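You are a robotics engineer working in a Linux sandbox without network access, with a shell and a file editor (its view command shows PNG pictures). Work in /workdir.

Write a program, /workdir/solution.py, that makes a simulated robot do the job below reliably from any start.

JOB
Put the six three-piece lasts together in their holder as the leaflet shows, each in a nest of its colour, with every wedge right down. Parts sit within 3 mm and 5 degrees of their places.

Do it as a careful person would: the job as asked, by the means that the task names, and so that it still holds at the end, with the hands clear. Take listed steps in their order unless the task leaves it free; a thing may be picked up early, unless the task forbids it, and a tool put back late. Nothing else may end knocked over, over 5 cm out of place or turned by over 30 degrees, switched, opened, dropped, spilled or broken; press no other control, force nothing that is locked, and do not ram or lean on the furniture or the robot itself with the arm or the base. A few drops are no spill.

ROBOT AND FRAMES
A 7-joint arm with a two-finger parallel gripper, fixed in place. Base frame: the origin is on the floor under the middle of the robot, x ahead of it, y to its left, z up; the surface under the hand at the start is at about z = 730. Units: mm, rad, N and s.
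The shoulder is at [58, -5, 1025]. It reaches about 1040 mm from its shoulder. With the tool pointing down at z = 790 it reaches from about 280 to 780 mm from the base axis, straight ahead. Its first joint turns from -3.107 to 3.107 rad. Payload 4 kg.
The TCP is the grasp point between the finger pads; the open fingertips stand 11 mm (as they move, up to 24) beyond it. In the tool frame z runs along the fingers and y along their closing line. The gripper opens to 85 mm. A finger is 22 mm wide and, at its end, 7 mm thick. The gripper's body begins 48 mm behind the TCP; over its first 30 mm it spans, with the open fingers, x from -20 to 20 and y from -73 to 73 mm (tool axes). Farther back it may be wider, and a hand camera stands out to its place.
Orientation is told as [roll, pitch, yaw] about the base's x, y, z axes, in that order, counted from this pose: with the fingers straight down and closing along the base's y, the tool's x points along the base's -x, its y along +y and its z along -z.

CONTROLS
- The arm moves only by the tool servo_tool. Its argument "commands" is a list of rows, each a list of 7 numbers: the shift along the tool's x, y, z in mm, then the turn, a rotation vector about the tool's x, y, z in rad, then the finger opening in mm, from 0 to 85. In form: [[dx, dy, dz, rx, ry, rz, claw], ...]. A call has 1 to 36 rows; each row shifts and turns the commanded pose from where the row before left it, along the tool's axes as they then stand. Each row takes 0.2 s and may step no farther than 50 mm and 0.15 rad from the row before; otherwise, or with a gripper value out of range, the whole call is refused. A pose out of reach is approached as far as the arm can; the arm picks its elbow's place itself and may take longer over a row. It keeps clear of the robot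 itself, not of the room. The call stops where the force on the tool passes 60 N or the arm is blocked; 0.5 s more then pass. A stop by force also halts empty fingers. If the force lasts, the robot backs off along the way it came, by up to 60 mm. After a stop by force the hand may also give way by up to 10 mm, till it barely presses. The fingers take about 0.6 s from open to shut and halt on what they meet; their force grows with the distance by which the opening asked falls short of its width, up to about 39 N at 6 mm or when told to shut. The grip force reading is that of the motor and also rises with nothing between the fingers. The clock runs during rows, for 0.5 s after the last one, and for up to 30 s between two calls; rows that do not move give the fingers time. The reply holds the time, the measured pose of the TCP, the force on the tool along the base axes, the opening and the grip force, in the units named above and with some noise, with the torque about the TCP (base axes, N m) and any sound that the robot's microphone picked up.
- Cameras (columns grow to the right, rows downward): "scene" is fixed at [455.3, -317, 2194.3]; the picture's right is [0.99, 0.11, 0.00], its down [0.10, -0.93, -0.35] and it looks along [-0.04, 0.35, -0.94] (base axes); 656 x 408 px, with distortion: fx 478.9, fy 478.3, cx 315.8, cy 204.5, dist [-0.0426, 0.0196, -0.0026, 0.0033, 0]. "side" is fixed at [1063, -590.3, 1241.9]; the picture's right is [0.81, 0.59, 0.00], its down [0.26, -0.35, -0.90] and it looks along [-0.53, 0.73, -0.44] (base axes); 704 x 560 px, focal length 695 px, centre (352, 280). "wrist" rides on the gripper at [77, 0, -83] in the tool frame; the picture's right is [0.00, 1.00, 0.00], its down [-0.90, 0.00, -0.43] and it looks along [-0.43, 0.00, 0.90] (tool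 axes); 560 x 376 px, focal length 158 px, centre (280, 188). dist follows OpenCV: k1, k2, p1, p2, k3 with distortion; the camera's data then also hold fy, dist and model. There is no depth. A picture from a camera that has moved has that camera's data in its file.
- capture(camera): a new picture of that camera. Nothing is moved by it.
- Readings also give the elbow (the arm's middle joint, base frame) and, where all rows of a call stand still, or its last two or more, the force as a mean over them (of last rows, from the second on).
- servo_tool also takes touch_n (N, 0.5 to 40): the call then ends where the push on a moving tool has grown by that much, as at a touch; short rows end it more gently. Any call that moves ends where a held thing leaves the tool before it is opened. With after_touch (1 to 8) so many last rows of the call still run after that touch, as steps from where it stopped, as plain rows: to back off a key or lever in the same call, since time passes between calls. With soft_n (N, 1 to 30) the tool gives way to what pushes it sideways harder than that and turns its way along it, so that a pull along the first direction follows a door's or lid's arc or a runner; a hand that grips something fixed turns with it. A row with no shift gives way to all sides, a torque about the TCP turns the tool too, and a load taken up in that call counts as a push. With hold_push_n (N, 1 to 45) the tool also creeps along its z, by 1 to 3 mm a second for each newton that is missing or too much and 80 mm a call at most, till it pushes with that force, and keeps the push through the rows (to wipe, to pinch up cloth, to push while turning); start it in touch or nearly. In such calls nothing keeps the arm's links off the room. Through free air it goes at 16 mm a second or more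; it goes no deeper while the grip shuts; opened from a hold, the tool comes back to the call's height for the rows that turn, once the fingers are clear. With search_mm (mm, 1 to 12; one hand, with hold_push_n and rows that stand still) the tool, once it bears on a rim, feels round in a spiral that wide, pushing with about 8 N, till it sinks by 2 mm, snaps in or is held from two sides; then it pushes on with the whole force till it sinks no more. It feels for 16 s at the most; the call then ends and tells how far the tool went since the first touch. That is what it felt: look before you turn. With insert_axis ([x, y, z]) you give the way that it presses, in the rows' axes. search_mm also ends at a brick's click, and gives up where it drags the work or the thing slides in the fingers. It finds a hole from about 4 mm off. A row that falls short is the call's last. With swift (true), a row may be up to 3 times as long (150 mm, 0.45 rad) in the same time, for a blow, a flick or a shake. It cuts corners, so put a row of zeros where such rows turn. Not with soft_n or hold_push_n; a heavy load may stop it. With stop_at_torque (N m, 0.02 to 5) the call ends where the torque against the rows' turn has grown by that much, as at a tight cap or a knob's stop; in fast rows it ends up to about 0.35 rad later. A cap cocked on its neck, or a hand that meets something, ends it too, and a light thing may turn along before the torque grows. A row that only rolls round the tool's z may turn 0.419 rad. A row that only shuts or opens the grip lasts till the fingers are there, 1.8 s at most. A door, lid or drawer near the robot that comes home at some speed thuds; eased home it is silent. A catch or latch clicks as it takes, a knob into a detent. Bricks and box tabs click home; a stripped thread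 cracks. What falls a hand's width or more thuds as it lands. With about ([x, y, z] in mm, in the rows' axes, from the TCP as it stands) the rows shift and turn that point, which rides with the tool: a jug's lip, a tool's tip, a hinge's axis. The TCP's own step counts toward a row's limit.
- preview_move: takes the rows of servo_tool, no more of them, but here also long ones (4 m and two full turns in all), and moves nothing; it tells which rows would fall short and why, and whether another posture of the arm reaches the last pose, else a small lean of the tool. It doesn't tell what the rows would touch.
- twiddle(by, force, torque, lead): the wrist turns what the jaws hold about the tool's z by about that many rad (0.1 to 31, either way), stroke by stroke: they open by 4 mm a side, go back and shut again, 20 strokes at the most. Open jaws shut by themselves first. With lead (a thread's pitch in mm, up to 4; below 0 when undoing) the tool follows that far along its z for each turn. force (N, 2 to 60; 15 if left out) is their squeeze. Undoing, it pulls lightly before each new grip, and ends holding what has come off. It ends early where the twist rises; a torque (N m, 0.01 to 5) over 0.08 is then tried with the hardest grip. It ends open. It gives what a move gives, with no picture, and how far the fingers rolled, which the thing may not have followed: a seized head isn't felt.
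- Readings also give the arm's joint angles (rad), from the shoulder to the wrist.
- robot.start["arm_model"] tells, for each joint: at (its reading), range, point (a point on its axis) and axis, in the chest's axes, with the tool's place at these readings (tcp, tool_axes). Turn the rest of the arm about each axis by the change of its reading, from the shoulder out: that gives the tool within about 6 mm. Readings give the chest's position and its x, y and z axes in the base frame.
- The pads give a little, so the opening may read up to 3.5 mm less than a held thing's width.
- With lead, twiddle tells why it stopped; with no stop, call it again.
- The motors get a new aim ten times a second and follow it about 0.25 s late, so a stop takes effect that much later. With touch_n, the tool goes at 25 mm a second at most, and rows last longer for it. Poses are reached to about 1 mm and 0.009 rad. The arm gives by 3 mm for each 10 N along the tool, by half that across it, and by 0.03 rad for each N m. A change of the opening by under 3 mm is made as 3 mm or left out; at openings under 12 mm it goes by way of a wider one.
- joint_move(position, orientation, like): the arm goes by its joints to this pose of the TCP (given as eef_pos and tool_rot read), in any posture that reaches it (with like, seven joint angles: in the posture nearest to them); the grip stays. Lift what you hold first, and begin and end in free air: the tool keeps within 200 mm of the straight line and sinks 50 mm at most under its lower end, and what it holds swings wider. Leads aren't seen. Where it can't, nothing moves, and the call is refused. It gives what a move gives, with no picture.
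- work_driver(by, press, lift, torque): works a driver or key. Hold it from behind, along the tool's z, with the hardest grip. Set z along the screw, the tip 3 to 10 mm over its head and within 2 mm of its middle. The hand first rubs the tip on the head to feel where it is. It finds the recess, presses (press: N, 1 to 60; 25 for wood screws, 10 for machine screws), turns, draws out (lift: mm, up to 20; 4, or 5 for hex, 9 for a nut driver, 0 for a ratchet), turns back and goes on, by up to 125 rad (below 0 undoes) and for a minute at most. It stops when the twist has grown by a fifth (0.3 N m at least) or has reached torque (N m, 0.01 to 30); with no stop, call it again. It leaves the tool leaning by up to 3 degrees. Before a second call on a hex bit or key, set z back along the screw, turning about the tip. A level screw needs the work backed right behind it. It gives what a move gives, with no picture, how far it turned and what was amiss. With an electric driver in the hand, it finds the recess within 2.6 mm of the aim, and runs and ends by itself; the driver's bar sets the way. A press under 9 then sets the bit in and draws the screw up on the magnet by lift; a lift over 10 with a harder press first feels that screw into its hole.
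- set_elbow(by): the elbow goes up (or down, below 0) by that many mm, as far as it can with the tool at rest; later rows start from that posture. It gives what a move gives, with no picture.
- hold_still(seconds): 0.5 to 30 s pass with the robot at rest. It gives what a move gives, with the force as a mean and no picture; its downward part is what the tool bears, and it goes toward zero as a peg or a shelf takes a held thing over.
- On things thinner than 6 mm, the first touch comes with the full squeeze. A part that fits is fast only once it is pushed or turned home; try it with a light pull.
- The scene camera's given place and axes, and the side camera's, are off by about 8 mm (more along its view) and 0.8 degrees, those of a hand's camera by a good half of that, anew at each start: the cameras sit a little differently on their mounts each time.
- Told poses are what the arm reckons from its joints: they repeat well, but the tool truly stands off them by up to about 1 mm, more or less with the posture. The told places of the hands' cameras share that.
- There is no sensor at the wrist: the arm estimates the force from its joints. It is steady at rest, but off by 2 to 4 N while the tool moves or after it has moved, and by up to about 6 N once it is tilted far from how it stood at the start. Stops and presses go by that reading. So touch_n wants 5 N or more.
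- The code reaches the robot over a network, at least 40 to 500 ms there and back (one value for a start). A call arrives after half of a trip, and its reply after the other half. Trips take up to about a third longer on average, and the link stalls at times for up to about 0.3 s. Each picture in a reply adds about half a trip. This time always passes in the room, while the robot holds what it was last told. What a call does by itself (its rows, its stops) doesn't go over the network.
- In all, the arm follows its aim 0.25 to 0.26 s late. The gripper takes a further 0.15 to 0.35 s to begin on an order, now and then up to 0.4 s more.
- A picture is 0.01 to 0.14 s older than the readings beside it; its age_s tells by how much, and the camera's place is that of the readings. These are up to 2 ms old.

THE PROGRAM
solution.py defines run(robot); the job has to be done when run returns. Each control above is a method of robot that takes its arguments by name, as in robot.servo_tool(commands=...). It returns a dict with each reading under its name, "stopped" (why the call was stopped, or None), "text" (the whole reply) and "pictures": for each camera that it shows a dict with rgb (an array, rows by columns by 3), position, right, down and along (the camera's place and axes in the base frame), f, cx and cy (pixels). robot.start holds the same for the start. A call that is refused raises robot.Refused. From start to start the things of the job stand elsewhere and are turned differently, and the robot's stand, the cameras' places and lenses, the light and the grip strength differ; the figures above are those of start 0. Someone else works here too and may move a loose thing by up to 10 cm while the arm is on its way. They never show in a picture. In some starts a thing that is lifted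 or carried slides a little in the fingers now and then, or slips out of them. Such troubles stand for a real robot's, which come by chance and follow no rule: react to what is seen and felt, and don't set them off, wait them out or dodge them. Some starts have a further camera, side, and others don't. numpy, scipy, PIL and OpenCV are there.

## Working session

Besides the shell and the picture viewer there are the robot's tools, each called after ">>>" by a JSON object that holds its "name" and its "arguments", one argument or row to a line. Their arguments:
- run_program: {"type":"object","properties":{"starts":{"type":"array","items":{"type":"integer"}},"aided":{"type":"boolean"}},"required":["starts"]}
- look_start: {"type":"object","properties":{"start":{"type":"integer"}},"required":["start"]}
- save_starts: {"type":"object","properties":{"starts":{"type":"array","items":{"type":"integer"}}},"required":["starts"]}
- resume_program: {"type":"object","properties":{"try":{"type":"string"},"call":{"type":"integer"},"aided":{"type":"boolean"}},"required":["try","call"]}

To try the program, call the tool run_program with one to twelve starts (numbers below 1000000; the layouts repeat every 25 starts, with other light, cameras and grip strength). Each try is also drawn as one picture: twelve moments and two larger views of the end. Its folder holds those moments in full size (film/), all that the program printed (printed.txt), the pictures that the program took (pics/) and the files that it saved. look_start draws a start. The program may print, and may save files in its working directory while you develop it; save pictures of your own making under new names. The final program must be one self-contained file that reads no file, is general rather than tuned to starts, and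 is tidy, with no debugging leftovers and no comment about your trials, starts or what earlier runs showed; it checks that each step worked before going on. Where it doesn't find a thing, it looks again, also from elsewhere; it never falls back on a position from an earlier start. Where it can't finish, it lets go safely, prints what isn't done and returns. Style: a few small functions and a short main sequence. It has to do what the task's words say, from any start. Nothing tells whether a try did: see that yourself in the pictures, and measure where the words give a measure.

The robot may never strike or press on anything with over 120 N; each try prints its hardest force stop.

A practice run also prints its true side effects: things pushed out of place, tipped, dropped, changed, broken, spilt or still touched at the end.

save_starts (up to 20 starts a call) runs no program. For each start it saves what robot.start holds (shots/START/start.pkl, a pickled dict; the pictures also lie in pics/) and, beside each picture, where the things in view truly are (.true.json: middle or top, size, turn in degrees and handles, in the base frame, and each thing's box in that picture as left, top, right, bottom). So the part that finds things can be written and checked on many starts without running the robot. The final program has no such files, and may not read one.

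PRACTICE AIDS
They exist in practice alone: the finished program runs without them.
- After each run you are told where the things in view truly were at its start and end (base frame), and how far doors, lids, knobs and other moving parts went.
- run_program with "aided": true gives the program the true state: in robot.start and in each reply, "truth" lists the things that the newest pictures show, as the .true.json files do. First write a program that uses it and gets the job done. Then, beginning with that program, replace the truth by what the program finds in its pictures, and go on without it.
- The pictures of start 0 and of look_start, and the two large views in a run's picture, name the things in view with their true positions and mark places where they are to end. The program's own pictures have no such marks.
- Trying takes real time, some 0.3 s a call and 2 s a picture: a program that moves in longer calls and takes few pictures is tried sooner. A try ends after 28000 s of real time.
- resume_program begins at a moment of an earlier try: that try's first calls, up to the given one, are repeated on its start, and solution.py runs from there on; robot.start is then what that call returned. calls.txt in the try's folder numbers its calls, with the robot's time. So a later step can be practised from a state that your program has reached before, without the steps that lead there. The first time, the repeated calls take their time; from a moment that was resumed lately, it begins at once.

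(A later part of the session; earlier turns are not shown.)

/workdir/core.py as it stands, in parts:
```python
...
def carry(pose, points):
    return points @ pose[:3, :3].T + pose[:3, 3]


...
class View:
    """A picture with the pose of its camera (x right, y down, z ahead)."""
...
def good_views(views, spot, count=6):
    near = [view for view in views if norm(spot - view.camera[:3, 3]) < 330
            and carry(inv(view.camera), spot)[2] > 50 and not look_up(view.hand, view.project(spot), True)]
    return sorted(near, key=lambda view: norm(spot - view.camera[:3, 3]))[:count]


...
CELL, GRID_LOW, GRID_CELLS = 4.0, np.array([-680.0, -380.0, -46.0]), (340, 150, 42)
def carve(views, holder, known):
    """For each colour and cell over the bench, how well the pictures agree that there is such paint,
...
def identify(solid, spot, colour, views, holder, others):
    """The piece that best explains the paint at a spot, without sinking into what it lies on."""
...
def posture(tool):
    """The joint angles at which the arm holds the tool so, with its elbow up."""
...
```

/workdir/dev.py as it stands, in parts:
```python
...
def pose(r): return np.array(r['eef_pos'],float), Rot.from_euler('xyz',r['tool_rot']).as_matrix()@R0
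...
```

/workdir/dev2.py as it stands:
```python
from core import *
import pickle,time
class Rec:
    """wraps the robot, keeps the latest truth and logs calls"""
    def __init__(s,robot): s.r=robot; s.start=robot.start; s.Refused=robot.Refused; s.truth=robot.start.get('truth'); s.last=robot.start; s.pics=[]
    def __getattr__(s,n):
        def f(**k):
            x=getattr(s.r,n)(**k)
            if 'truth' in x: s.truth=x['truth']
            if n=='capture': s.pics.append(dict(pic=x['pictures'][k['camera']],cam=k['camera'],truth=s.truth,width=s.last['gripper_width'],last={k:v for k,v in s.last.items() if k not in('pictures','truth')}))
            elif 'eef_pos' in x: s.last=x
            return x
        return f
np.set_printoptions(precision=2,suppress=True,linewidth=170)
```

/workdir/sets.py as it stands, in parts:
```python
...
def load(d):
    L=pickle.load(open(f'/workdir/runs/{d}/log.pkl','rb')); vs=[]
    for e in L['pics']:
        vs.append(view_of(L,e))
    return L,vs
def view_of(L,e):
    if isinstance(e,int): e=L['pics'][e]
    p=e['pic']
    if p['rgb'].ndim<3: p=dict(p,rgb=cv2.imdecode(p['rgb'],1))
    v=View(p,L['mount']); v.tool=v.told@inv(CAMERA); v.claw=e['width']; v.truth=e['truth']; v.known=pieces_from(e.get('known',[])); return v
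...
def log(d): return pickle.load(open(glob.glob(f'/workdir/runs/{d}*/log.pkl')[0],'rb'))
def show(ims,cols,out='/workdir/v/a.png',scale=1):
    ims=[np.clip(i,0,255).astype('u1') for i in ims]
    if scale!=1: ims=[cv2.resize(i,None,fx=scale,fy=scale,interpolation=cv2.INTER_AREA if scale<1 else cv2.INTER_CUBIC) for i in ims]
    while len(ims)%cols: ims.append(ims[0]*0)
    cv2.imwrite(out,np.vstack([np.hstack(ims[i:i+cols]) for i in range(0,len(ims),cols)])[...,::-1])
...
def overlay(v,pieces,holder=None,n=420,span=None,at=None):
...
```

>>> {"name": "run_program", "arguments": {
  "starts": [4,18,26,28,31,34,36,37],
  "aided": true
}}

```text
start 4: the program ran to its end; ended at 945 s after 562 calls; force stops 0; side effects: none; picture: runs/019_start4/film.png
truly, at the start (base frame, mm): left last toe middle [638.0, -162.0, 765.0], turned -19.0 degrees; last heel middle [192.0, -614.0, 765.0], turned 27.0 degrees; last wedge middle [325.0, -424.0, 772.0], turned -135.0 degrees; right last toe middle [32.0, -680.0, 762.0], turned 0.0 degrees; last heel middle [676.0, 19.0, 756.0], turned 178.0 degrees; last wedge middle [471.0, -242.0, 772.0], turned -133.0 degrees; left last toe middle [192.0, -844.0, 763.0], turned 139.0 degrees; last heel middle [451.0, -152.0, 767.0], turned -110.0 degrees; last wedge middle [342.0, -254.0, 774.0], turned 120.0 degrees; right last toe middle [901.0, -174.0, 758.0], turned -75.0 degrees; last heel middle [151.0, -486.0, 767.0], turned 29.0 degrees; last wedge middle [260.0, -442.0, 774.0], turned -29.0 degrees; left last toe middle [73.0, -808.0, 760.0], turned 96.0 degrees; last heel middle [511.0, -82.0, 769.0], turned -127.0 degrees; last wedge middle [283.0, -359.0, 776.0], turned -81.0 degrees; right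 last toe middle [772.0, -41.0, 760.0], turned 106.0 degrees
truly, at the end (base frame, mm): left last toe middle [650.0, -350.0, 781.0], turned -135.0 degrees; last heel middle [544.0, -361.0, 781.0], turned -135.0 degrees; last wedge middle [621.0, -320.0, 788.0], turned -136.0 degrees; right last toe middle [592.0, -408.0, 781.0], turned -135.0 degrees; last heel middle [602.0, -300.0, 782.0], turned -136.0 degrees; last wedge middle [563.0, -380.0, 788.0], turned -134.0 degrees; left last toe middle [534.0, -469.0, 783.0], turned -133.0 degrees; last heel middle [423.0, -476.0, 783.0], turned -135.0 degrees; last wedge middle [443.0, -496.0, 790.0], turned 45.0 degrees; right last toe middle [476.0, -527.0, 783.0], turned -134.0 degrees; last heel middle [482.0, -418.0, 783.0], turned -133.0 degrees; last wedge middle [503.0, -438.0, 790.0], turned 47.0 degrees; left last toe middle [417.0, -588.0, 785.0], turned -136.0 degrees; last heel middle [305.0, -591.0, 785.0], turned -137.0 degrees; last wedge middle [326.0, -613.0, 792.0], turned -137.0 degrees; right last toe middle [360.0, -646.0, 785.0], turned -135.0 degrees
All six lasts are in their nests.

start 18: the program ran to its end; ended at 1675 s after 930 calls; force stops 0; side effects: none; picture: runs/019_start18/film.png
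truly, at the start (base frame, mm): left last toe middle [331.0, 662.0, 765.0], turned -172.0 degrees; last heel middle [829.0, -101.0, 756.0], turned -63.0 degrees; last wedge middle [601.0, 219.0, 772.0], turned -45.0 degrees; right last toe middle [882.0, 164.0, 765.0], turned 165.0 degrees; last heel middle [194.0, 579.0, 759.0], turned -171.0 degrees; last wedge middle [403.0, 412.0, 772.0], turned 158.0 degrees; left last toe middle [978.0, 12.0, 758.0], turned -111.0 degrees; last heel middle [340.0, 382.0, 767.0], turned 165.0 degrees; last wedge middle [452.0, 252.0, 774.0], turned -18.0 degrees; right last toe middle [221.0, 445.0, 767.0], turned -158.0 degrees; last heel middle [722.0, 109.0, 767.0], turned 137.0 degrees; last wedge middle [651.0, 122.0, 774.0], turned -23.0 degrees; left last toe middle [807.0, 58.0, 769.0], turned 19.0 degrees; last heel middle [318.0, 457.0, 769.0], turned 142.0 degrees; last wedge middle [530.0, 198.0, 776.0], turned -41.0 degrees; right last toe middle [383.0, 537.0, 769.0], turned -53.0 degrees
truly, at the end (base frame, mm): left last toe middle [527.0, 544.0, 781.0], turned -45.0 degrees; last heel middle [539.0, 438.0, 781.0], turned -43.0 degrees; last wedge middle [498.0, 515.0, 788.0], turned -46.0 degrees; right last toe middle [585.0, 487.0, 781.0], turned -45.0 degrees; last heel middle [479.0, 496.0, 781.0], turned -46.0 degrees; last wedge middle [557.0, 457.0, 788.0], turned 137.0 degrees; left last toe middle [646.0, 428.0, 783.0], turned -45.0 degrees; last heel middle [595.0, 377.0, 783.0], turned -44.0 degrees; last wedge middle [615.0, 398.0, 790.0], turned -44.0 degrees; right last toe middle [704.0, 370.0, 783.0], turned -45.0 degrees; last heel middle [654.0, 319.0, 783.0], turned -45.0 degrees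; last wedge middle [673.0, 339.0, 790.0], turned -45.0 degrees; left last toe middle [766.0, 312.0, 785.0], turned -45.0 degrees; last heel middle [769.0, 199.0, 785.0], turned -46.0 degrees; last wedge middle [791.0, 221.0, 792.0], turned -45.0 degrees; right last toe middle [823.0, 255.0, 785.0], turned -45.0 degrees
The yellow right toe was not moved as planned: it is not seen where it was set down.
The green right toe was not moved as planned: it slipped out.
The blue left toe was not moved as planned: something is in its way.
The yellow right toe was not moved as planned: things are not where they were.
The yellow right toe was not moved as planned: things are not where they were.
The green wedge was not moved as planned: things are not where they were.
All six lasts are in their nests.

start 26: the program ran to its end; ended at 1161 s after 588 calls; force stops 0; side effects: none; picture: runs/019_start26/film.png
truly, at the start (base frame, mm): left last toe middle [722.0, 455.0, 765.0], turned -163.0 degrees; last heel middle [741.0, -319.0, 765.0], turned 98.0 degrees; last wedge middle [525.0, 42.0, 772.0], turned -145.0 degrees; right last toe middle [472.0, -386.0, 756.0], turned 165.0 degrees; last heel middle [468.0, 590.0, 756.0], turned 74.0 degrees; last wedge middle [530.0, 255.0, 772.0], turned -91.0 degrees; left last toe middle [556.0, -208.0, 767.0], turned 14.0 degrees; last heel middle [548.0, 325.0, 767.0], turned 67.0 degrees; last wedge middle [465.0, 145.0, 774.0], turned -95.0 degrees; right last toe middle [566.0, 538.0, 767.0], turned 145.0 degrees; last heel middle [416.0, -143.0, 767.0], turned -140.0 degrees; last wedge middle [536.0, -25.0, 774.0], turned 22.0 degrees; left last toe middle [662.0, -405.0, 760.0], turned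 -64.0 degrees; last heel middle [418.0, 452.0, 769.0], turned -155.0 degrees; last wedge middle [465.0, 65.0, 776.0], turned -86.0 degrees; right last toe middle [543.0, 422.0, 769.0], turned -73.0 degrees
truly, at the end (base frame, mm): left last toe middle [708.0, 312.0, 781.0], turned -91.0 degrees; last heel middle [640.0, 314.0, 781.0], turned -90.0 degrees; last wedge middle [667.0, 231.0, 788.0], turned -90.0 degrees; right last toe middle [707.0, 231.0, 781.0], turned -90.0 degrees; last heel middle [640.0, 231.0, 781.0], turned -89.0 degrees; last wedge middle [667.0, 314.0, 788.0], turned -90.0 degrees; left last toe middle [709.0, 146.0, 783.0], turned -90.0 degrees; last heel middle [636.0, 65.0, 783.0], turned -90.0 degrees; last wedge middle [664.0, 147.0, 790.0], turned -89.0 degrees; right last toe middle [709.0, 65.0, 783.0], turned -90.0 degrees; last heel middle [635.0, 147.0, 784.0], turned -90.0 degrees; last wedge middle [665.0, 65.0, 790.0], turned 90.0 degrees; left last toe middle [712.0, -21.0, 785.0], turned -90.0 degrees; last heel middle [635.0, -104.0, 785.0], turned -89.0 degrees; last wedge middle [665.0, -104.0, 792.0], turned -88.0 degrees; right last toe middle [712.0, -102.0, 785.0], turned -88.0 degrees
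The green left toe was not moved as planned: things are not where they were.
All six lasts are in their nests.

start 28: the program ran to its end; ended at 1109 s after 639 calls; force stops 0; side effects: none; picture: runs/019_start28/film.png
truly, at the start (base frame, mm): left last toe middle [263.0, 437.0, 765.0], turned -154.0 degrees; last heel middle [845.0, 58.0, 765.0], turned 9.0 degrees; last wedge middle [530.0, 148.0, 772.0], turned -45.0 degrees; right last toe middle [837.0, -43.0, 765.0], turned 33.0 degrees; last heel middle [242.0, 535.0, 765.0], turned 50.0 degrees; last wedge middle [347.0, 313.0, 772.0], turned 170.0 degrees; left last toe middle [951.0, -33.0, 758.0], turned 70.0 degrees; last heel middle [302.0, 270.0, 767.0], turned 31.0 degrees; last wedge middle [382.0, 168.0, 774.0], turned -157.0 degrees; right last toe middle [153.0, 580.0, 758.0], turned 139.0 degrees; last heel middle [602.0, -32.0, 767.0], turned -18.0 degrees; last wedge middle [571.0, 98.0, 774.0], turned -160.0 degrees; left last toe middle [710.0, -18.0, 769.0], turned -142.0 degrees; last heel middle [209.0, 644.0, 760.0], turned 26.0 degrees; last wedge middle [444.0, 103.0, 776.0], turned 145.0 degrees; right last toe middle [339.0, 554.0, 769.0], turned -55.0 degrees
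truly, at the end (base frame, mm): left last toe middle [457.0, 473.0, 781.0], turned -46.0 degrees; last heel middle [409.0, 426.0, 781.0], turned -46.0 degrees; last wedge middle [484.0, 386.0, 788.0], turned -47.0 degrees; right last toe middle [514.0, 416.0, 781.0], turned -45.0 degrees; last heel middle [465.0, 367.0, 782.0], turned -47.0 degrees; last wedge middle [428.0, 445.0, 788.0], turned 134.0 degrees; left last toe middle [576.0, 357.0, 783.0], turned -45.0 degrees; last heel middle [524.0, 306.0, 783.0], turned -45.0 degrees; last wedge middle [602.0, 267.0, 790.0], turned 134.0 degrees; right last toe middle [633.0, 299.0, 783.0], turned -44.0 degrees; last heel middle [581.0, 246.0, 783.0], turned -46.0 degrees; last wedge middle [544.0, 326.0, 790.0], turned -45.0 degrees; left last toe middle [695.0, 241.0, 785.0], turned -46.0 degrees; last heel middle [638.0, 187.0, 785.0], turned -45.0 degrees; last wedge middle [661.0, 209.0, 792.0], turned 134.0 degrees; right last toe middle [752.0, 183.0, 785.0], turned -45.0 degrees
The yellow heel was not moved as planned: it slipped out.
The yellow heel was not moved as planned: it sits askew in the fingers.
All six lasts are in their nests.

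start 31: the program ran to its end; ended at 1279 s after 773 calls; force stops 0; side effects: none; picture: runs/019_start31/film.png
truly, at the start (base frame, mm): left last toe middle [90.0, 552.0, 760.0], turned 25.0 degrees; last heel middle [987.0, 48.0, 756.0], turned -69.0 degrees; last wedge middle [530.0, 219.0, 772.0], turned -45.0 degrees; right last toe middle [831.0, 181.0, 765.0], turned -47.0 degrees; last heel middle [262.0, 602.0, 765.0], turned 89.0 degrees; last wedge middle [375.0, 396.0, 772.0], turned 86.0 degrees; left last toe middle [780.0, -47.0, 767.0], turned -114.0 degrees; last heel middle [268.0, 352.0, 767.0], turned 98.0 degrees; last wedge middle [389.0, 257.0, 774.0], turned -6.0 degrees; right last toe middle [229.0, 450.0, 767.0], turned -51.0 degrees; last heel middle [563.0, 39.0, 767.0], turned -175.0 degrees; last wedge middle [552.0, 149.0, 774.0], turned 69.0 degrees; left last toe middle [706.0, 24.0, 769.0], turned -79.0 degrees; last heel middle [194.0, 738.0, 760.0], turned -139.0 degrees; last wedge middle [460.0, 198.0, 776.0], turned -41.0 degrees; right last toe middle [396.0, 638.0, 769.0], turned -42.0 degrees
truly, at the end (base frame, mm): left last toe middle [456.0, 544.0, 781.0], turned -46.0 degrees; last heel middle [468.0, 438.0, 781.0], turned -44.0 degrees; last wedge middle [427.0, 517.0, 788.0], turned -45.0 degrees; right last toe middle [514.0, 485.0, 781.0], turned -45.0 degrees; last heel middle [408.0, 498.0, 781.0], turned -45.0 degrees; last wedge middle [487.0, 457.0, 788.0], turned 135.0 degrees; left last toe middle [574.0, 425.0, 783.0], turned -44.0 degrees; last heel middle [524.0, 377.0, 783.0], turned -45.0 degrees; last wedge middle [602.0, 337.0, 790.0], turned -45.0 degrees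; right last toe middle [633.0, 371.0, 783.0], turned -44.0 degrees; last heel middle [581.0, 317.0, 783.0], turned -44.0 degrees; last wedge middle [505.0, 167.0, 753.0], turned 73.0 degrees; left last toe middle [695.0, 312.0, 785.0], turned -45.0 degrees; last heel middle [641.0, 258.0, 785.0], turned -46.0 degrees; last wedge middle [721.0, 221.0, 792.0], turned -44.0 degrees; right last toe middle [752.0, 255.0, 785.0], turned -44.0 degrees
The blue left toe was not moved as planned: it slipped out.
The blue heel was not moved as planned: it slipped out.
The blue heel was not moved as planned: things are not where they were.
The yellow wedge was not moved as planned: it slipped out.
Stopped, as a piece cannot be found or taken. Not done: yellow wedge in nest 3.

start 34: the program ran to its end; ended at 5588 s after 2331 calls; force stops 0; side effects: none; picture: runs/019_start34/film.png
truly, at the start (base frame, mm): left last toe middle [142.0, 661.0, 756.0], turned -127.0 degrees; last heel middle [736.0, -91.0, 765.0], turned -131.0 degrees; last wedge middle [507.0, 167.0, 772.0], turned 48.0 degrees; right last toe middle [811.0, -13.0, 765.0], turned -143.0 degrees; last heel middle [268.0, 627.0, 765.0], turned -138.0 degrees; last wedge middle [308.0, 371.0, 772.0], turned 149.0 degrees; left last toe middle [779.0, 101.0, 767.0], turned 25.0 degrees; last heel middle [219.0, 328.0, 767.0], turned 5.0 degrees; last wedge middle [368.0, 188.0, 774.0], turned -105.0 degrees; right last toe middle [227.0, 484.0, 767.0], turned -161.0 degrees; last heel middle [558.0, 16.0, 767.0], turned 117.0 degrees; last wedge middle [548.0, 131.0, 774.0], turned -48.0 degrees; left last toe middle [921.0, 1.0, 760.0], turned -34.0 degrees; last heel middle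 [221.0, 739.0, 760.0], turned 148.0 degrees; last wedge middle [424.0, 163.0, 776.0], turned -41.0 degrees; right last toe middle [361.0, 603.0, 769.0], turned -42.0 degrees
truly, at the end (base frame, mm): left last toe middle [142.0, 661.0, 756.0], turned -127.0 degrees; last heel middle [736.0, -91.0, 765.0], turned -131.0 degrees; last wedge middle [507.0, 167.0, 772.0], turned 48.0 degrees; right last toe middle [813.0, -16.0, 765.0], turned -149.0 degrees; last heel middle [268.0, 627.0, 765.0], turned -138.0 degrees; last wedge middle [308.0, 371.0, 772.0], turned 149.0 degrees; left last toe middle [779.0, 101.0, 767.0], turned 25.0 degrees; last heel middle [219.0, 328.0, 767.0], turned 5.0 degrees; last wedge middle [368.0, 188.0, 774.0], turned -105.0 degrees; right last toe middle [227.0, 484.0, 767.0], turned -161.0 degrees; last heel middle [558.0, 16.0, 767.0], turned 117.0 degrees; last wedge middle [548.0, 131.0, 774.0], turned -48.0 degrees; left last toe middle [921.0, 1.0, 760.0], turned -34.0 degrees; last heel middle [221.0, 739.0, 760.0], turned 148.0 degrees; last wedge middle [424.0, 163.0, 776.0], turned -41.0 degrees; right last toe middle [361.0, 603.0, 769.0], turned -42.0 degrees
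ked.
The yellow left toe was not moved as planned: the way to it was blocked.
The green right toe was not moved as planned: the way was blocked.
The green right toe was not moved as planned: the way was blocked.
The green right toe was not moved as planned: the way was blocked.
The green right toe was not moved as planned: the way was blocked.
The green right toe was not moved as planned: the way was blocked.
The green right toe was not moved as planned: the way was blocked.
The green right toe was not moved as planned: the way was blocked.
The green right toe was not moved as planned: the way was blocked.
The green right toe was not moved as planned: the way was blocked.
The green right toe was not moved as planned: the way was blocked.
The green right toe was not moved as planned: the way was blocked.
The green right toe was not moved as planned: the way was blocked.
The green right toe was not moved as planned: the way was blocked.
The green right toe was not moved as planned: the way was blocked.
The green right toe was not moved as planned: the way was blocked.
The green right toe was not moved as planned: the way was blocked.
The green right toe was not moved as planned: the way was blocked.
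The green right toe was not moved as planned: the way was blocked.
The green right toe was not moved as planned: the way was blocked.
The green right toe was not moved as planned: the way was blocked.
The green right toe was not moved as planned: the way was blocked.
The green right toe was not moved as planned: the way was blocked.
The green right toe was not moved as planned: the way was blocked.
The green right toe was not moved as planned: the way was blocked.
The green right toe was not moved as planned: the way was blocked.
The green right toe was not moved as planned: the way was blocked.
The green right toe was not moved as planned: the way was blocked.
The green right toe was not moved as planned: the way was blocked.
The green right toe was not moved as planned: the way was blocked.
Stopped, as too many moves have failed. Not done: green left toe in nest 1, green right toe in nest 2, yellow left toe in nest 3, yellow right toe in nest 4, blue left toe in nest 5, blue right toe in nest 6, green heel in nest 1, green heel in nest 2, yellow heel in nest 3, yellow heel in nest 4, blue heel in nest 5, blue heel in nest 6, green wedge in nest 1, green wedge in nest 2, yellow wedge in nest 3, yellow wedge in nest 4, blue wedge in nest 5, blue wedge in nest 6.

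start 36: the program ran to its end; ended at 3916 s after 1465 calls; force stops 0; side effects: none; picture: runs/019_start36/film.png
truly, at the start (base frame, mm): left last toe middle [284.0, 677.0, 765.0], turned 53.0 degrees; last heel middle [769.0, -168.0, 756.0], turned 19.0 degrees; last wedge middle [484.0, 189.0, 772.0], turned 78.0 degrees; right last toe middle [794.0, 100.0, 765.0], turned 176.0 degrees; last heel middle [62.0, 476.0, 765.0], turned 30.0 degrees; last wedge middle [314.0, 378.0, 772.0], turned -100.0 degrees; left last toe middle [892.0, 39.0, 765.0], turned 17.0 degrees; last heel middle [266.0, 293.0, 767.0], turned -160.0 degrees; last wedge middle [368.0, 219.0, 774.0], turned -50.0 degrees; right last toe middle [274.0, 516.0, 767.0], turned -40.0 degrees; last heel middle [554.0, 7.0, 767.0], turned 49.0 degrees; last wedge middle [548.0, 131.0, 774.0], turned -48.0 degrees; left last toe middle [821.0, -40.0, 765.0], turned -32.0 degrees; last heel middle [162.0, 462.0, 769.0], turned -145.0 degrees; last wedge middle [424.0, 163.0, 776.0], turned -41.0 degrees; right last toe middle [201.0, 592.0, 769.0], turned 45.0 degrees
truly, at the end (base frame, mm): left last toe middle [284.0, 677.0, 765.0], turned 53.0 degrees; last heel middle [769.0, -168.0, 756.0], turned 19.0 degrees; last wedge middle [517.0, 175.0, 753.0], turned 54.0 degrees; right last toe middle [459.0, 265.0, 771.0], turned 171.0 degrees; last heel middle [62.0, 476.0, 765.0], turned 30.0 degrees; last wedge middle [314.0, 378.0, 772.0], turned -100.0 degrees; left last toe middle [892.0, 39.0, 765.0], turned 17.0 degrees; last heel middle [346.0, 337.0, 767.0], turned 171.0 degrees; last wedge middle [368.0, 219.0, 774.0], turned -50.0 degrees;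 right last toe middle [274.0, 516.0, 767.0], turned -40.0 degrees; last heel middle [554.0, 7.0, 767.0], turned 49.0 degrees; last wedge middle [548.0, 130.0, 774.0], turned -48.0 degrees; left last toe middle [821.0, -40.0, 765.0], turned -32.0 degrees; last heel middle [162.0, 462.0, 769.0], turned -145.0 degrees; last wedge middle [424.0, 163.0, 776.0], turned -41.0 degrees; right last toe middle [201.0, 592.0, 769.0], turned 45.0 degrees
oe was not moved as planned: the way to it was blocked.
The green right toe was not moved as planned: the way to it was blocked.
The green right toe was not moved as planned: the way to it was blocked.
The green right toe was not moved as planned: the way to it was blocked.
The green right toe was not moved as planned: the way to it was blocked.
The green right toe was not moved as planned: the way to it was blocked.
The green right toe was not moved as planned: the way to it was blocked.
The green right toe was not moved as planned: the way to it was blocked.
The green right toe was not moved as planned: the way to it was blocked.
The green right toe was not moved as planned: the way to it was blocked.
The green right toe was not moved as planned: the way to it was blocked.
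The green right toe was not moved as planned: the way to it was blocked.
The green right toe was not moved as planned: the way to it was blocked.
The green right toe was not moved as planned: the way to it was blocked.
The green right toe was not moved as planned: the way to it was blocked.
The green right toe was not moved as planned: the way to it was blocked.
The green right toe was not moved as planned: the way to it was blocked.
The green right toe was not moved as planned: the way to it was blocked.
The green right toe was not moved as planned: the way to it was blocked.
The green right toe was not moved as planned: the way to it was blocked.
The green right toe was not moved as planned: the way to it was blocked.
The green right toe was not moved as planned: the way was blocked.
The green right toe was not moved as planned: the way to it was blocked.
The green right toe was not moved as planned: the way to it was blocked.
The green right toe was not moved as planned: the way to it was blocked.
The green right toe was not moved as planned: the way to it was blocked.
The green right toe was not moved as planned: the way to it was blocked.
The green right toe was not moved as planned: the way to it was blocked.
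Stopped, as too many moves have failed. Not done: green left toe in nest 1, green right toe in nest 2, yellow left toe in nest 3, yellow right toe in nest 4, blue left toe in nest 5, blue right toe in nest 6, green heel in nest 1, green heel in nest 2, yellow heel in nest 3, yellow heel in nest 4, blue heel in nest 5, blue heel in nest 6, green wedge in nest 1, green wedge in nest 2, yellow wedge in nest 3, yellow wedge in nest 4, blue wedge in nest 5, blue wedge in nest 6.

start 37: the program ran to its end; ended at 813 s after 513 calls; force stops 0; side effects: none; picture: runs/019_start37/film.png
truly, at the start (base frame, mm): left last toe middle [295.0, 504.0, 765.0], turned -21.0 degrees; last heel middle [880.0, -77.0, 765.0], turned 103.0 degrees; last wedge middle [566.0, 113.0, 772.0], turned -45.0 degrees; right last toe middle [866.0, 75.0, 765.0], turned -47.0 degrees; last heel middle [212.0, 411.0, 765.0], turned -160.0 degrees; last wedge middle [402.0, 300.0, 772.0], turned 45.0 degrees; left last toe middle [955.0, -20.0, 767.0], turned 156.0 degrees; last heel middle [295.0, 229.0, 767.0], turned 16.0 degrees; last wedge middle [433.0, 115.0, 774.0], turned 116.0 degrees; right last toe middle [128.0, 502.0, 758.0], turned 144.0 degrees; last heel middle [564.0, 2.0, 767.0], turned -93.0 degrees; last wedge middle [646.0, 60.0, 774.0], turned 117.0 degrees; left last toe middle [905.0, -176.0, 760.0], turned -133.0 degrees; last heel middle [339.0, 578.0, 769.0], turned 134.0 degrees; last wedge middle [495.0, 92.0, 776.0], turned -41.0 degrees; right last toe middle [352.0, 438.0, 769.0], turned 125.0 degrees
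truly, at the end (base frame, mm): left last toe middle [491.0, 438.0, 781.0], turned -46.0 degrees; last heel middle [444.0, 390.0, 781.0], turned -43.0 degrees; last wedge middle [521.0, 349.0, 788.0], turned -45.0 degrees; right last toe middle [550.0, 380.0, 781.0], turned -45.0 degrees; last heel middle [503.0, 330.0, 781.0], turned -46.0 degrees; last wedge middle [462.0, 410.0, 788.0], turned 136.0 degrees; left last toe middle [609.0, 320.0, 783.0], turned -45.0 degrees; last heel middle [559.0, 269.0, 783.0], turned -44.0 degrees; last wedge middle [579.0, 290.0, 790.0], turned 136.0 degrees; right last toe middle [667.0, 262.0, 783.0], turned -45.0 degrees; last heel middle [617.0, 211.0, 783.0], turned -45.0 degrees; last wedge middle [637.0, 231.0, 790.0], turned 135.0 degrees; left last toe middle [730.0, 205.0, 785.0], turned -46.0 degrees; last heel middle [674.0, 150.0, 785.0], turned -45.0 degrees; last wedge middle [755.0, 115.0, 792.0], turned -45.0 degrees; right last toe middle [787.0, 148.0, 785.0], turned -45.0 degrees
The blue right toe was not moved as planned: it slipped out.
All six lasts are in their nests.
```

```bash
cd /workdir; cut -c1-230 runs/019_start34/notes.txt | head -30; echo; cut -c1-230 runs/019_start36/notes.txt | head -40
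```

```text
1|4 elbow [2.3 -0.3 2.1 1.6 0.3 1.4 2.9]
1|10 stop None [0.3 -15.6 6.6] 6.51 [0.2 -2.1 -3.0] [3.1 -1.1 1.6 1.4 1.1 1.6 -0.6]
1|10 unwind [3.1 -1.1 1.6 1.4 1.1 1.6 -0.6]
1|11 stop None [1.1 -0.4 -85.6] 0.53 [2.0 -0.3 -3.0] [3.1 -1.0 1.6 1.4 1.0 1.7 -0.6]
1|27 stop None [-2.4 -15.0 5.7] 6.84 [-0.9 0.2 -3.0] [3.1 -1.1 1.6 1.4 1.1 1.7 -0.6]
2|31 elbow [3.1 -1.0 1.7 1.4 1.0 1.6 -0.6]
2|32 stop None [-6.4 -81.2 95.9] 95.07 [-0.2 0.0 -3.4] [3.1 -1.1 1.6 1.4 1.1 1.6 -0.6]
2|32 unwind [3.1 -1.1 1.6 1.4 1.1 1.6 -0.6]
2|33 stop None [0.4 -1.3 -75.2] 0.37 [0.7 -0.5 -2.4] [3.1 -1.0 1.6 1.3 1.0 1.7 -0.6]
2|47 stop None [-8.1 -78.5 42.0] 8.69 [-1.3 0.0 -1.3] [3.1 -1.1 1.6 1.5 1.1 1.6 1.2]
3|48 elbow [3.1 -1.1 1.7 1.5 1.1 1.5 1.2]
3|50 stop None [46.4 -35.7 23.9] 92.74 [0.2 -0.9 -3.2] [3.1 -1.1 1.6 1.5 1.1 1.5 1.0]
3|50 unwind [3.1 -1.1 1.6 1.5 1.1 1.5 1.0]
3|51 stop None [1.9 -0.5 -65.9] 0.45 [-2.0 2.1 -2.8] [3.1 -1.1 1.6 1.4 1.1 1.6 1.0]
3|62 stop None [1.4 -32.6 19.8] 32.66 [-0.9 -1.2 -1.8] [3.1 -1.1 1.6 1.6 1.1 1.5 -0.5]
4|63 elbow [3.1 -1.1 1.6 1.6 1.1 1.5 -0.5]
5|69 elbow [2.8 -1.0 2.2 1.4 0.3 1.1 0.1]
5|71 stop None [27.6 -40.8 -0.1] 30.12 [0.0 -0.4 -2.8] [3.1 -1.1 1.7 1.6 1.1 1.5 -0.8]
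5|71 unwind [3.1 -1.1 1.7 1.6 1.1 1.5 -0.8]
5|76 stop None [-0.8 -1.2 -11.8] 0.54 [-0.6 1.0 -3.4] [2.2 -0.9 1.3 1.6 0.8 1.8 -0.2]
5|90 stop None [1.2 -40.1 20.3] 34.04 [-0.6 -1.7 -2.8] [3.1 -1.1 1.6 1.6 1.1 1.5 -0.6]
6|92 elbow [3.1 -1.1 1.7 1.6 1.1 1.5 -0.6]
6|94 stop None [1.2 -2.0 0.4] 26.11 [-0.8 1.7 -2.2] [3.1 -1.2 1.6 1.4 1.2 1.6 -0.9]
6|94 unwind [3.1 -1.2 1.6 1.4 1.2 1.6 -0.9]
6|95 stop None [0.5 -0.4 -75.8] 0.13 [-0.6 0.7 -1.0] [3.1 -1.2 1.6 1.4 1.2 1.6 -0.9]
6|113 stop None [0.5 -1.9 1.2] 26.22 [-1.3 0.8 -3.3] [3.1 -1.2 1.6 1.4 1.3 1.7 -0.9]
7|114 elbow [3.1 -1.2 1.7 1.4 1.2 1.6 -0.9]
7|116 stop None [-37.2 -33.1 12.3] 61.44 [-1.8 -0.3 -2.6] [3.1 -1.2 1.7 1.3 1.2 1.6 -1.3]
7|116 unwind [3.1 -1.2 1.7 1.3 1.2 1.6 -1.3]
7|117 stop None [0.5 -1.0 -77.3] 0.38 [-1.0 0.1 -3.6] [3.1 -1.3 1.5 1.3 1.3 1.7 -1.3]

1|5 elbow [2.6 -0.4 2.5 1.4 0.2 1.5 3.1]
1|10 stop None [2.0 -11.9 5.7] 5.27 [0.2 -0.5 0.2] [3.1 -1.1 1.6 1.4 1.1 1.7 -0.6]
1|10 unwind [3.1 -1.1 1.6 1.4 1.1 1.7 -0.6]
1|11 stop None [1.9 -1.5 -76.9] 0.63 [0.8 -0.3 -0.1] [3.1 -1.0 1.6 1.4 1.0 1.6 -0.6]
1|27 stop None [-0.2 -12.6 4.1] 5.27 [0.2 -0.3 -0.4] [3.1 -1.1 1.6 1.4 1.1 1.6 -0.6]
2|30 elbow [3.1 -1.0 1.7 1.4 1.0 1.6 -0.6]
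2|31 stop None [-7.8 -87.0 94.7] 97.58 [0.4 0.1 -0.2] [3.1 -1.0 1.7 1.4 1.0 1.6 -0.6]
2|31 unwind [3.1 -1.0 1.7 1.4 1.0 1.6 -0.6]
2|32 stop None [1.1 -1.5 -77.1] 0.57 [1.0 0.2 0.3] [3.1 -1.0 1.6 1.4 1.0 1.6 -0.6]
2|46 stop None [0.6 -84.9 46.6] 8.99 [0.3 -1.1 0.3] [3.1 -1.1 1.6 1.4 1.1 1.6 1.2]
3|48 elbow [3.1 -1.1 1.7 1.4 1.1 1.5 1.2]
3|49 stop None [58.8 -43.1 29.3] 95.86 [0.3 0.9 1.3] [3.1 -1.1 1.6 1.4 1.1 1.6 1.1]
3|49 unwind [3.1 -1.1 1.6 1.4 1.1 1.6 1.1]
3|50 stop None [1.1 -1.2 -65.7] 0.74 [0.2 0.4 -0.1] [3.1 -1.1 1.6 1.4 1.1 1.6 1.1]
3|61 stop None [7.3 -37.5 22.1] 32.50 [1.1 -0.4 1.1] [3.1 -1.1 1.6 1.6 1.1 1.5 -0.4]
4|62 elbow [3.1 -1.1 1.6 1.6 1.1 1.5 -0.4]
5|68 elbow [2.9 -0.9 2.3 1.4 0.2 1.1 0.1]
5|70 stop None [32.7 -47.1 -0.6] 29.89 [0.5 -0.9 -0.6] [3.1 -1.1 1.7 1.5 1.1 1.5 -0.8]
5|70 unwind [3.1 -1.1 1.7 1.5 1.1 1.5 -0.8]
5|71 stop None [1.9 -1.0 -20.9] 0.26 [-0.4 0.8 -0.3] [3.1 -1.0 1.6 1.4 1.0 1.6 -0.7]
5|87 stop None [6.2 -44.5 24.1] 34.55 [1.3 0.1 0.7] [3.1 -1.1 1.6 1.6 1.1 1.5 -0.6]
6|88 elbow [3.1 -1.1 1.7 1.6 1.1 1.5 -0.6]
6|91 stop None [-0.0 0.1 0.9] 27.88 [0.3 0.4 0.3] [3.1 -1.2 1.6 1.4 1.2 1.6 -0.9]
6|91 unwind [3.1 -1.2 1.6 1.4 1.2 1.6 -0.9]
6|92 stop None [0.3 -1.5 -66.6] 0.52 [0.2 0.0 0.4] [3.1 -1.1 1.7 1.4 1.1 1.6 -0.8]
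6|109 stop None [0.3 -0.8 0.2] 27.31 [0.1 0.2 -0.7] [3.1 -1.2 1.6 1.4 1.2 1.6 -0.9]
7|110 elbow [3.1 -1.2 1.7 1.4 1.2 1.6 -0.9]
7|112 stop None [-43.5 -36.0 12.7] 69.13 [0.1 0.3 0.6] [3.1 -1.3 1.6 1.3 1.3 1.6 -1.2]
7|112 unwind [3.1 -1.3 1.6 1.3 1.3 1.6 -1.2]
7|113 stop None [0.9 -0.4 -76.5] 0.66 [0.0 0.2 -0.5] [3.1 -1.2 1.5 1.3 1.3 1.7 -1.2]
7|133 stop None [-5.9 -19.8 9.9] 13.08 [0.7 -0.7 0.4] [3.1 -1.2 1.6 1.2 1.2 1.6 -1.7]
8|135 elbow [3.1 -1.2 1.6 1.2 1.2 1.6 -1.7]
9|143 elbow [3.0 -1.2 2.8 0.6 0.3 1.1 -0.1]
10|146 elbow [3.1 -1.1 2.6 0.7 0.6 1.2 -0.2]
11|149 elbow [3.1 -1.2 1.9 0.8 1.1 1.6 -0.4]
12|152 elbow [3.1 -1.3 1.7 1.1 1.2 1.6 -0.6]
12|153 stop None [85.9 -83.1 0.6] 11.18 [1.1 -0.4 0.4] [3.1 -1.3 1.6 1.1 1.3 1.6 -0.6]
12|153 unwind [3.1 -1.3 1.6 1.1 1.3 1.6 -0.6]
12|154 stop None [1.3 -1.2 -88.9] 0.00 [1.1 0.9 0.1] [3.1 -1.3 1.7 1.1 1.2 1.6 -0.6]
12|170 stop None [-0.2 -52.7 30.3] 19.94 [0.6 0.4 0.9] [3.1 -1.2 1.6 1.4 1.2 1.6 -0.3]
```

```bash
cd /workdir && cut -c1-200 runs/019_start31/notes.txt | grep -v -E " (low|anchor|grip|elbow|pre|conf|hold) " | tail -32
```

```text
158|742 review ((0.71 0.59) (0.73 0.47) (0.74 0.65) (0.71 0.45) (0.79 0.39) (0.79 0.39) (0.73 0.40) (0.72 0.18) (0.72 0.24) (0.65 0.56) (0.74 0.33) (0.79 0.49))
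158|742 >> blue wedge nest 4 [422.9 324.4 768.8] lean 1.08 0.03 [659.0 278.1] up 1.00 1.00 c 0.48
162|773 >> green wedge nest 1 [372.9 395.2 764.5] lean 0.86 0.03 [484.0 455.8] up 1.00 1.00 c 0.68
166|804 >> green wedge nest 0 [529.1 218.2 764.8] lean 0.69 0.03 [425.1 514.6] up 1.00 1.00 c 0.68
170|836 >> yellow wedge nest 3 [551.3 148.4 767.0] lean 0.61 0.03 [601.0 337.7] up 1.00 1.00 c 0.54
172|851 stop stopped in row 5: the held thing left the tool; the commande [-49.1 -186.4 0.3] 66.04 [-0.9 -0.7 0.8] [0.5 0.6 0.4 1.5 -0.2 1.1 -0.2]
172|851 !! it slipped out
203|937 seek 0 0.49 0.28
203|937 seek 1 0.51 0.07
203|937 seek 2 0.31 5.21
203|937 seek 3 0.27 -0.91
203|937 seek 4 0.58 -1.14
203|937 >> blue wedge nest 5 [457.8 198.0 768.9] lean 5.11 5.01 [717.9 219.4] up 1.00 1.00 c 0.49
207|979 >> yellow wedge nest 3 [387.8 257.0 767.0] lean 0.24 0.03 [601.0 337.7] up 1.00 1.00 c 0.54
238|1088 seek 0 0.54 -0.34
238|1088 seek 1 0.55 0.32
238|1088 seek 2 0.31 4.37
238|1088 seek 3 0.63 -0.95
238|1088 seek 4 0.56 -1.29
238|1088 seek 5 0.60 -1.02
265|1176 seek 0 0.50 0.41
265|1176 seek 1 0.46 0.14
265|1176 seek 2 0.31 5.26
265|1176 seek 3 0.62 -0.97
265|1176 seek 4 0.55 -1.37
265|1176 seek 5 0.57 -0.79
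292|1267 seek 0 0.53 -0.32
292|1267 seek 1 0.55 -0.06
292|1267 seek 2 0.31 4.28
292|1267 seek 3 0.64 -0.76
292|1267 seek 4 0.56 -1.14
292|1267 seek 5 0.58 -0.81
```

```bash
cd /workdir && export OMP_NUM_THREADS=1 OPENBLAS_NUM_THREADS=1; python3 - <<'E'
from sets import *
for s in range(25):
    S=pickle.load(open(f'shots/{s}/start.pkl','rb')); T=View(S['pictures']['wrist']).told@inv(CAMERA)
    print(s,np.array(S['eef_pos']).round(),np.array(S['tool_rot']),np.array(S['joint angles']),'canon',posture(T),np.array(S['elbow']).round())
print(S['arm_model'])
for s in (34,36,26,28):
    L=log(f'019_start{s}'); print(s,L['pics'][0]['last']['joint angles'],L['pics'][0]['last']['eef_pos'])
E
```

```text
0 [ 401.  139. 1080.] [ 0. -0. -0.] [-0.41  0.27 -1.03  1.58  0.23  1.43  2.51] canon [0.39 0.14 0.   1.6  0.   1.4  2.75] [ 153.  -50. 1432.]
1 [ 499.  -95. 1062.] [0. 0. 0.] [ 0.15  0.35  0.53  1.41 -0.18  1.43 -2.76] canon [-0.21  0.34  0.    1.4   0.    1.41 -2.93] [ 209.   16. 1418.]
2 [ 451. -306. 1040.] [-0. -0.  0.] [-0.44  0.46  0.37  1.3  -0.16  1.41 -2.34] canon [-0.66  0.46  0.    1.29  0.    1.4  -2.48] [ 229.  -87. 1400.]
3 [ 448.   33. 1060.] [ 0. -0. -0.] [ 2.27 -0.74  1.4   1.62  0.73  1.65  2.28] canon [0.09 0.2  0.   1.59 0.   1.35 3.05] [ 247. -207. 1340.]
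4 [ 170. -427. 1046.] [0. 0. 0.] [-1.29  0.32  0.04  1.47 -0.01  1.35 -1.81] canon [-1.32  0.32  0.    1.47  0.    1.35 -1.82] [  92. -130. 1424.]
5 [ 168.  414. 1027.] [-0. -0.  0.] [ 1.31  0.3  -0.01  1.55  0.01  1.28  1.83] canon [1.32 0.31 0.   1.56 0.   1.28 1.82] [  98.  121. 1426.]
6 [ 534.  -26. 1029.] [0. 0. 0.] [-0.69  0.69 -1.21  1.36  0.64  1.51  2.67] canon [-0.05  0.42  0.    1.38 -0.    1.34 -3.09] [ 257. -174. 1353.]
7 [ 270.  371. 1030.] [-0.  0.  0.] [ 1.01  0.3  -0.06  1.55  0.02  1.29  2.07] canon [ 1.06  0.3   0.    1.55 -0.    1.29  2.08] [ 131.  104. 1426.]
8 [ 506. -198.  980.] [ 0. -0. -0.] [-0.    0.53  0.67  1.47 -0.34  1.26 -2.43] canon [-0.42  0.47  0.    1.45  0.    1.21 -2.73] [ 275.   -7. 1387.]
9 [ 189.  412. 1032.] [0. 0. 0.] [ 1.26  0.31 -0.    1.53 -0.    1.3   1.88] canon [ 1.26  0.31  0.    1.53 -0.    1.3   1.88] [ 104.  120. 1426.]
10 [179. 410. 982.] [ 0.  0. -0.] [ 1.21  0.34 -0.1   1.66  0.04  1.15  1.82] canon [ 1.28  0.34  0.    1.66 -0.    1.14  1.85] [ 115.  130. 1421.]
11 [ 496. -105.  985.] [ 0.  0. -0.] [ 0.28  0.45  0.77  1.6  -0.33  1.23 -2.59] canon [-0.24  0.39  0.    1.57  0.    1.18 -2.9 ] [ 242.   45. 1402.]
12 [ 459.   -2. 1031.] [ 0.  0. -0.] [-0.78  0.46 -1.15  1.61  0.42  1.35  2.72] canon [-0.01  0.24  0.    1.63  0.    1.27 -3.14] [ 181. -133. 1405.]
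13 [ 498.  218. 1001.] [0. 0. 0.] [ 0.11  0.53 -0.58  1.38  0.29  1.31  2.44] canon [ 0.46  0.46  0.    1.4  -0.    1.28  2.68] [ 269.   17. 1390.]
14 [ 341. -398. 1000.] [0. 0. 0.] [-0.94  0.46  0.02  1.41 -0.01  1.27 -2.17] canon [-0.95  0.46  0.    1.41 -0.    1.27 -2.19] [ 165. -154. 1402.]
15 [ 448. -106. 1074.] [-0.  0.  0.] [-0.02  0.22  0.32  1.52 -0.07  1.41 -2.8 ] canon [-0.26  0.22  0.    1.52  0.    1.4  -2.88] [ 154.   -7. 1435.]
16 [238. 393. 998.] [ 0.  0. -0.] [ 1.16  0.34  0.03  1.61 -0.01  1.2   2.01] canon [ 1.15  0.34  0.    1.6  -0.    1.2   1.99] [ 120.  125. 1422.]
17 [ 515. -122. 1005.] [0. 0. 0.] [ 0.23  0.48  0.77  1.48 -0.34  1.32 -2.57] canon [-0.26  0.42  0.    1.45  0.    1.27 -2.88] [ 257.   38. 1395.]
18 [ 326.  275. 1062.] [0. 0. 0.] [ 0.76  0.18 -0.05  1.61  0.01  1.35  2.33] canon [ 0.8   0.18  0.    1.6  -0.    1.35  2.34] [ 119.   48. 1439.]
19 [ 189.  383. 1037.] [-0.  0. -0.] [ 1.24  0.25  0.    1.6  -0.    1.29  1.9 ] canon [ 1.25  0.25  0.    1.6  -0.    1.29  1.89] [  98.   96. 1433.]
20 [ 460.    5. 1081.] [-0. -0.  0.] [-0.84  0.68 -1.61  1.48  0.68  1.67  2.44] canon [0.01 0.22 0.   1.5  0.   1.42 3.13] [ 225. -201. 1356.]
21 [ 430.  137. 1028.] [ 0. -0. -0.] [-0.31  0.35 -0.9   1.64  0.28  1.29  2.5 ] canon [ 0.36  0.23  0.    1.66 -0.    1.25  2.78] [ 190.  -50. 1422.]
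22 [ 536.  -88. 1007.] [0. 0. 0.] [ 0.26  0.5   0.72  1.42 -0.33  1.34 -2.67] canon [-0.18  0.45  0.    1.41  0.    1.29 -2.96] [ 262.   46. 1391.]
23 [ 439.  136. 1029.] [0. 0. 0.] [-0.39  0.43 -1.06  1.6   0.39  1.33  2.41] canon [0.34 0.25 0.   1.63 0.   1.26 2.8 ] [ 215.  -73. 1409.]
24 [  96.  407. 1010.] [0. 0. 0.] [ 1.47  0.28 -0.02  1.65  0.    1.22  1.66] canon [ 1.48  0.28  0.    1.65 -0.    1.22  1.66] [  77.  113. 1430.]
{'at': [1.46904, 0.27524, -0.01501, 1.65195, 0.00384, 1.21423, 1.65702], 'range': [[-3.05433, 3.05433], [-2.19911, 2.19911], [-3.05433, 3.05433], [0.03491, 2.53073], [-3.05433, 3.05433], [-2.04204, 2.04204], [-3.05433, 3.05433]], 'point': [[60.0, 0.0, -128.4], [65.3, -0.5, 0.0], [77.5, 55.7, 202.5], [77.0, 113.1, 404.9], [87.3, 308.3, 332.2], [95.6, 407.2, 295.3], [95.4, 407.3, 127.8]], 'axis': [[0.0, 0.0, 1.0], [-0.9948, 0.1016, 0.0], [-0.0276, -0.2704, -0.9623], [-0.9962, 0.0871, 0.0041], [-0.0802, -0.9337, 0.349], [-0.9963, 0.0858, 0.0006], [0.0006, -0.0002, 1.0]], 'slides': [False, False, False, False, False, False, False], 'tcp': [95.3, 407.3, -14.2], 'tool_axes': [[-1.0, -0.0002, 0.0006], [-0.0002, 1.0, 0.0002], [-0.0006, 0.0002, -1.0]]}
34 [2.196, -0.742, 1.407, 1.555, 0.737, 1.689, 2.403] [460.3, -7.6, 1072.0]
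36 [2.293, -0.756, 1.534, 1.393, 0.768, 1.723, 2.515] [505.1, -19.9, 1078.3]
26 [-0.183, 0.546, -0.84, 1.361, 0.403, 1.41, 2.496] [513.8, 145.4, 1029.2]
28 [0.183, 0.305, 0.513, 1.433, -0.148, 1.443, -2.813] [485.5, -77.3, 1074.7]
```

```bash
cd /workdir && export OMP_NUM_THREADS=1 OPENBLAS_NUM_THREADS=1; python3 - <<'E'
from sets import *
import core
L=log('019_start31'); H=L['holder']; n=len(L['pics'])
spot=np.array([505,167,753.])
for ks in (range(172,176),range(176,203),range(n-27,n)):
    vs=[view_of(L,k) for k in ks]; known=vs[-1].known
    sol=carve(vs,H,known); gv=good_views(vs,spot)
    d=ndimage.gaussian_filter(sol[1],3,truncate=2.5); sp=np.array(np.unravel_index(d.argmax(),GRID_CELLS))*CELL+GRID_LOW
    p=identify(sol[1],sp,1,vs,H,known) if gv else None
    print(len(gv),d.max(),carry(H,sp),p and (p.shape.name,p.match,p.middle,p.pose[2,:3]))
print([t for t in vs[-1].truth if norm(np.array(t['centre'])-spot)<40])
show([overlay(v,[p],n=350,span=110) for v in gv],3)
E
```

```text
4 0.042007245 [500.53 182.65 749.58] ('yellow wedge', np.float64(0.5832416737651703), array([509.99, 164.62, 753.33]), array([-0.  , -1.  ,  0.04]))
5 0.23824778 [500.53 171.34 761.58] ('yellow wedge', np.float64(0.6679220442083227), array([510.3 , 164.42, 753.08]), array([0.01, 1.  , 0.04]))
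6 0.09484342 [503.36 179.82 749.58] ('yellow heel', np.float64(0.3670954813069926), array([512.65, 163.32, 759.41]), array([ 0.02, -1.  , -0.06]))
[{'name': 'last wedge', 'centre': [505.0, 167.0, 753.0], 'size': [41.0, 30.0, 69.0], 'yaw': 73.0, 'tilt': 87, 'foot_top_z': [736.0, 770.0]}]
```

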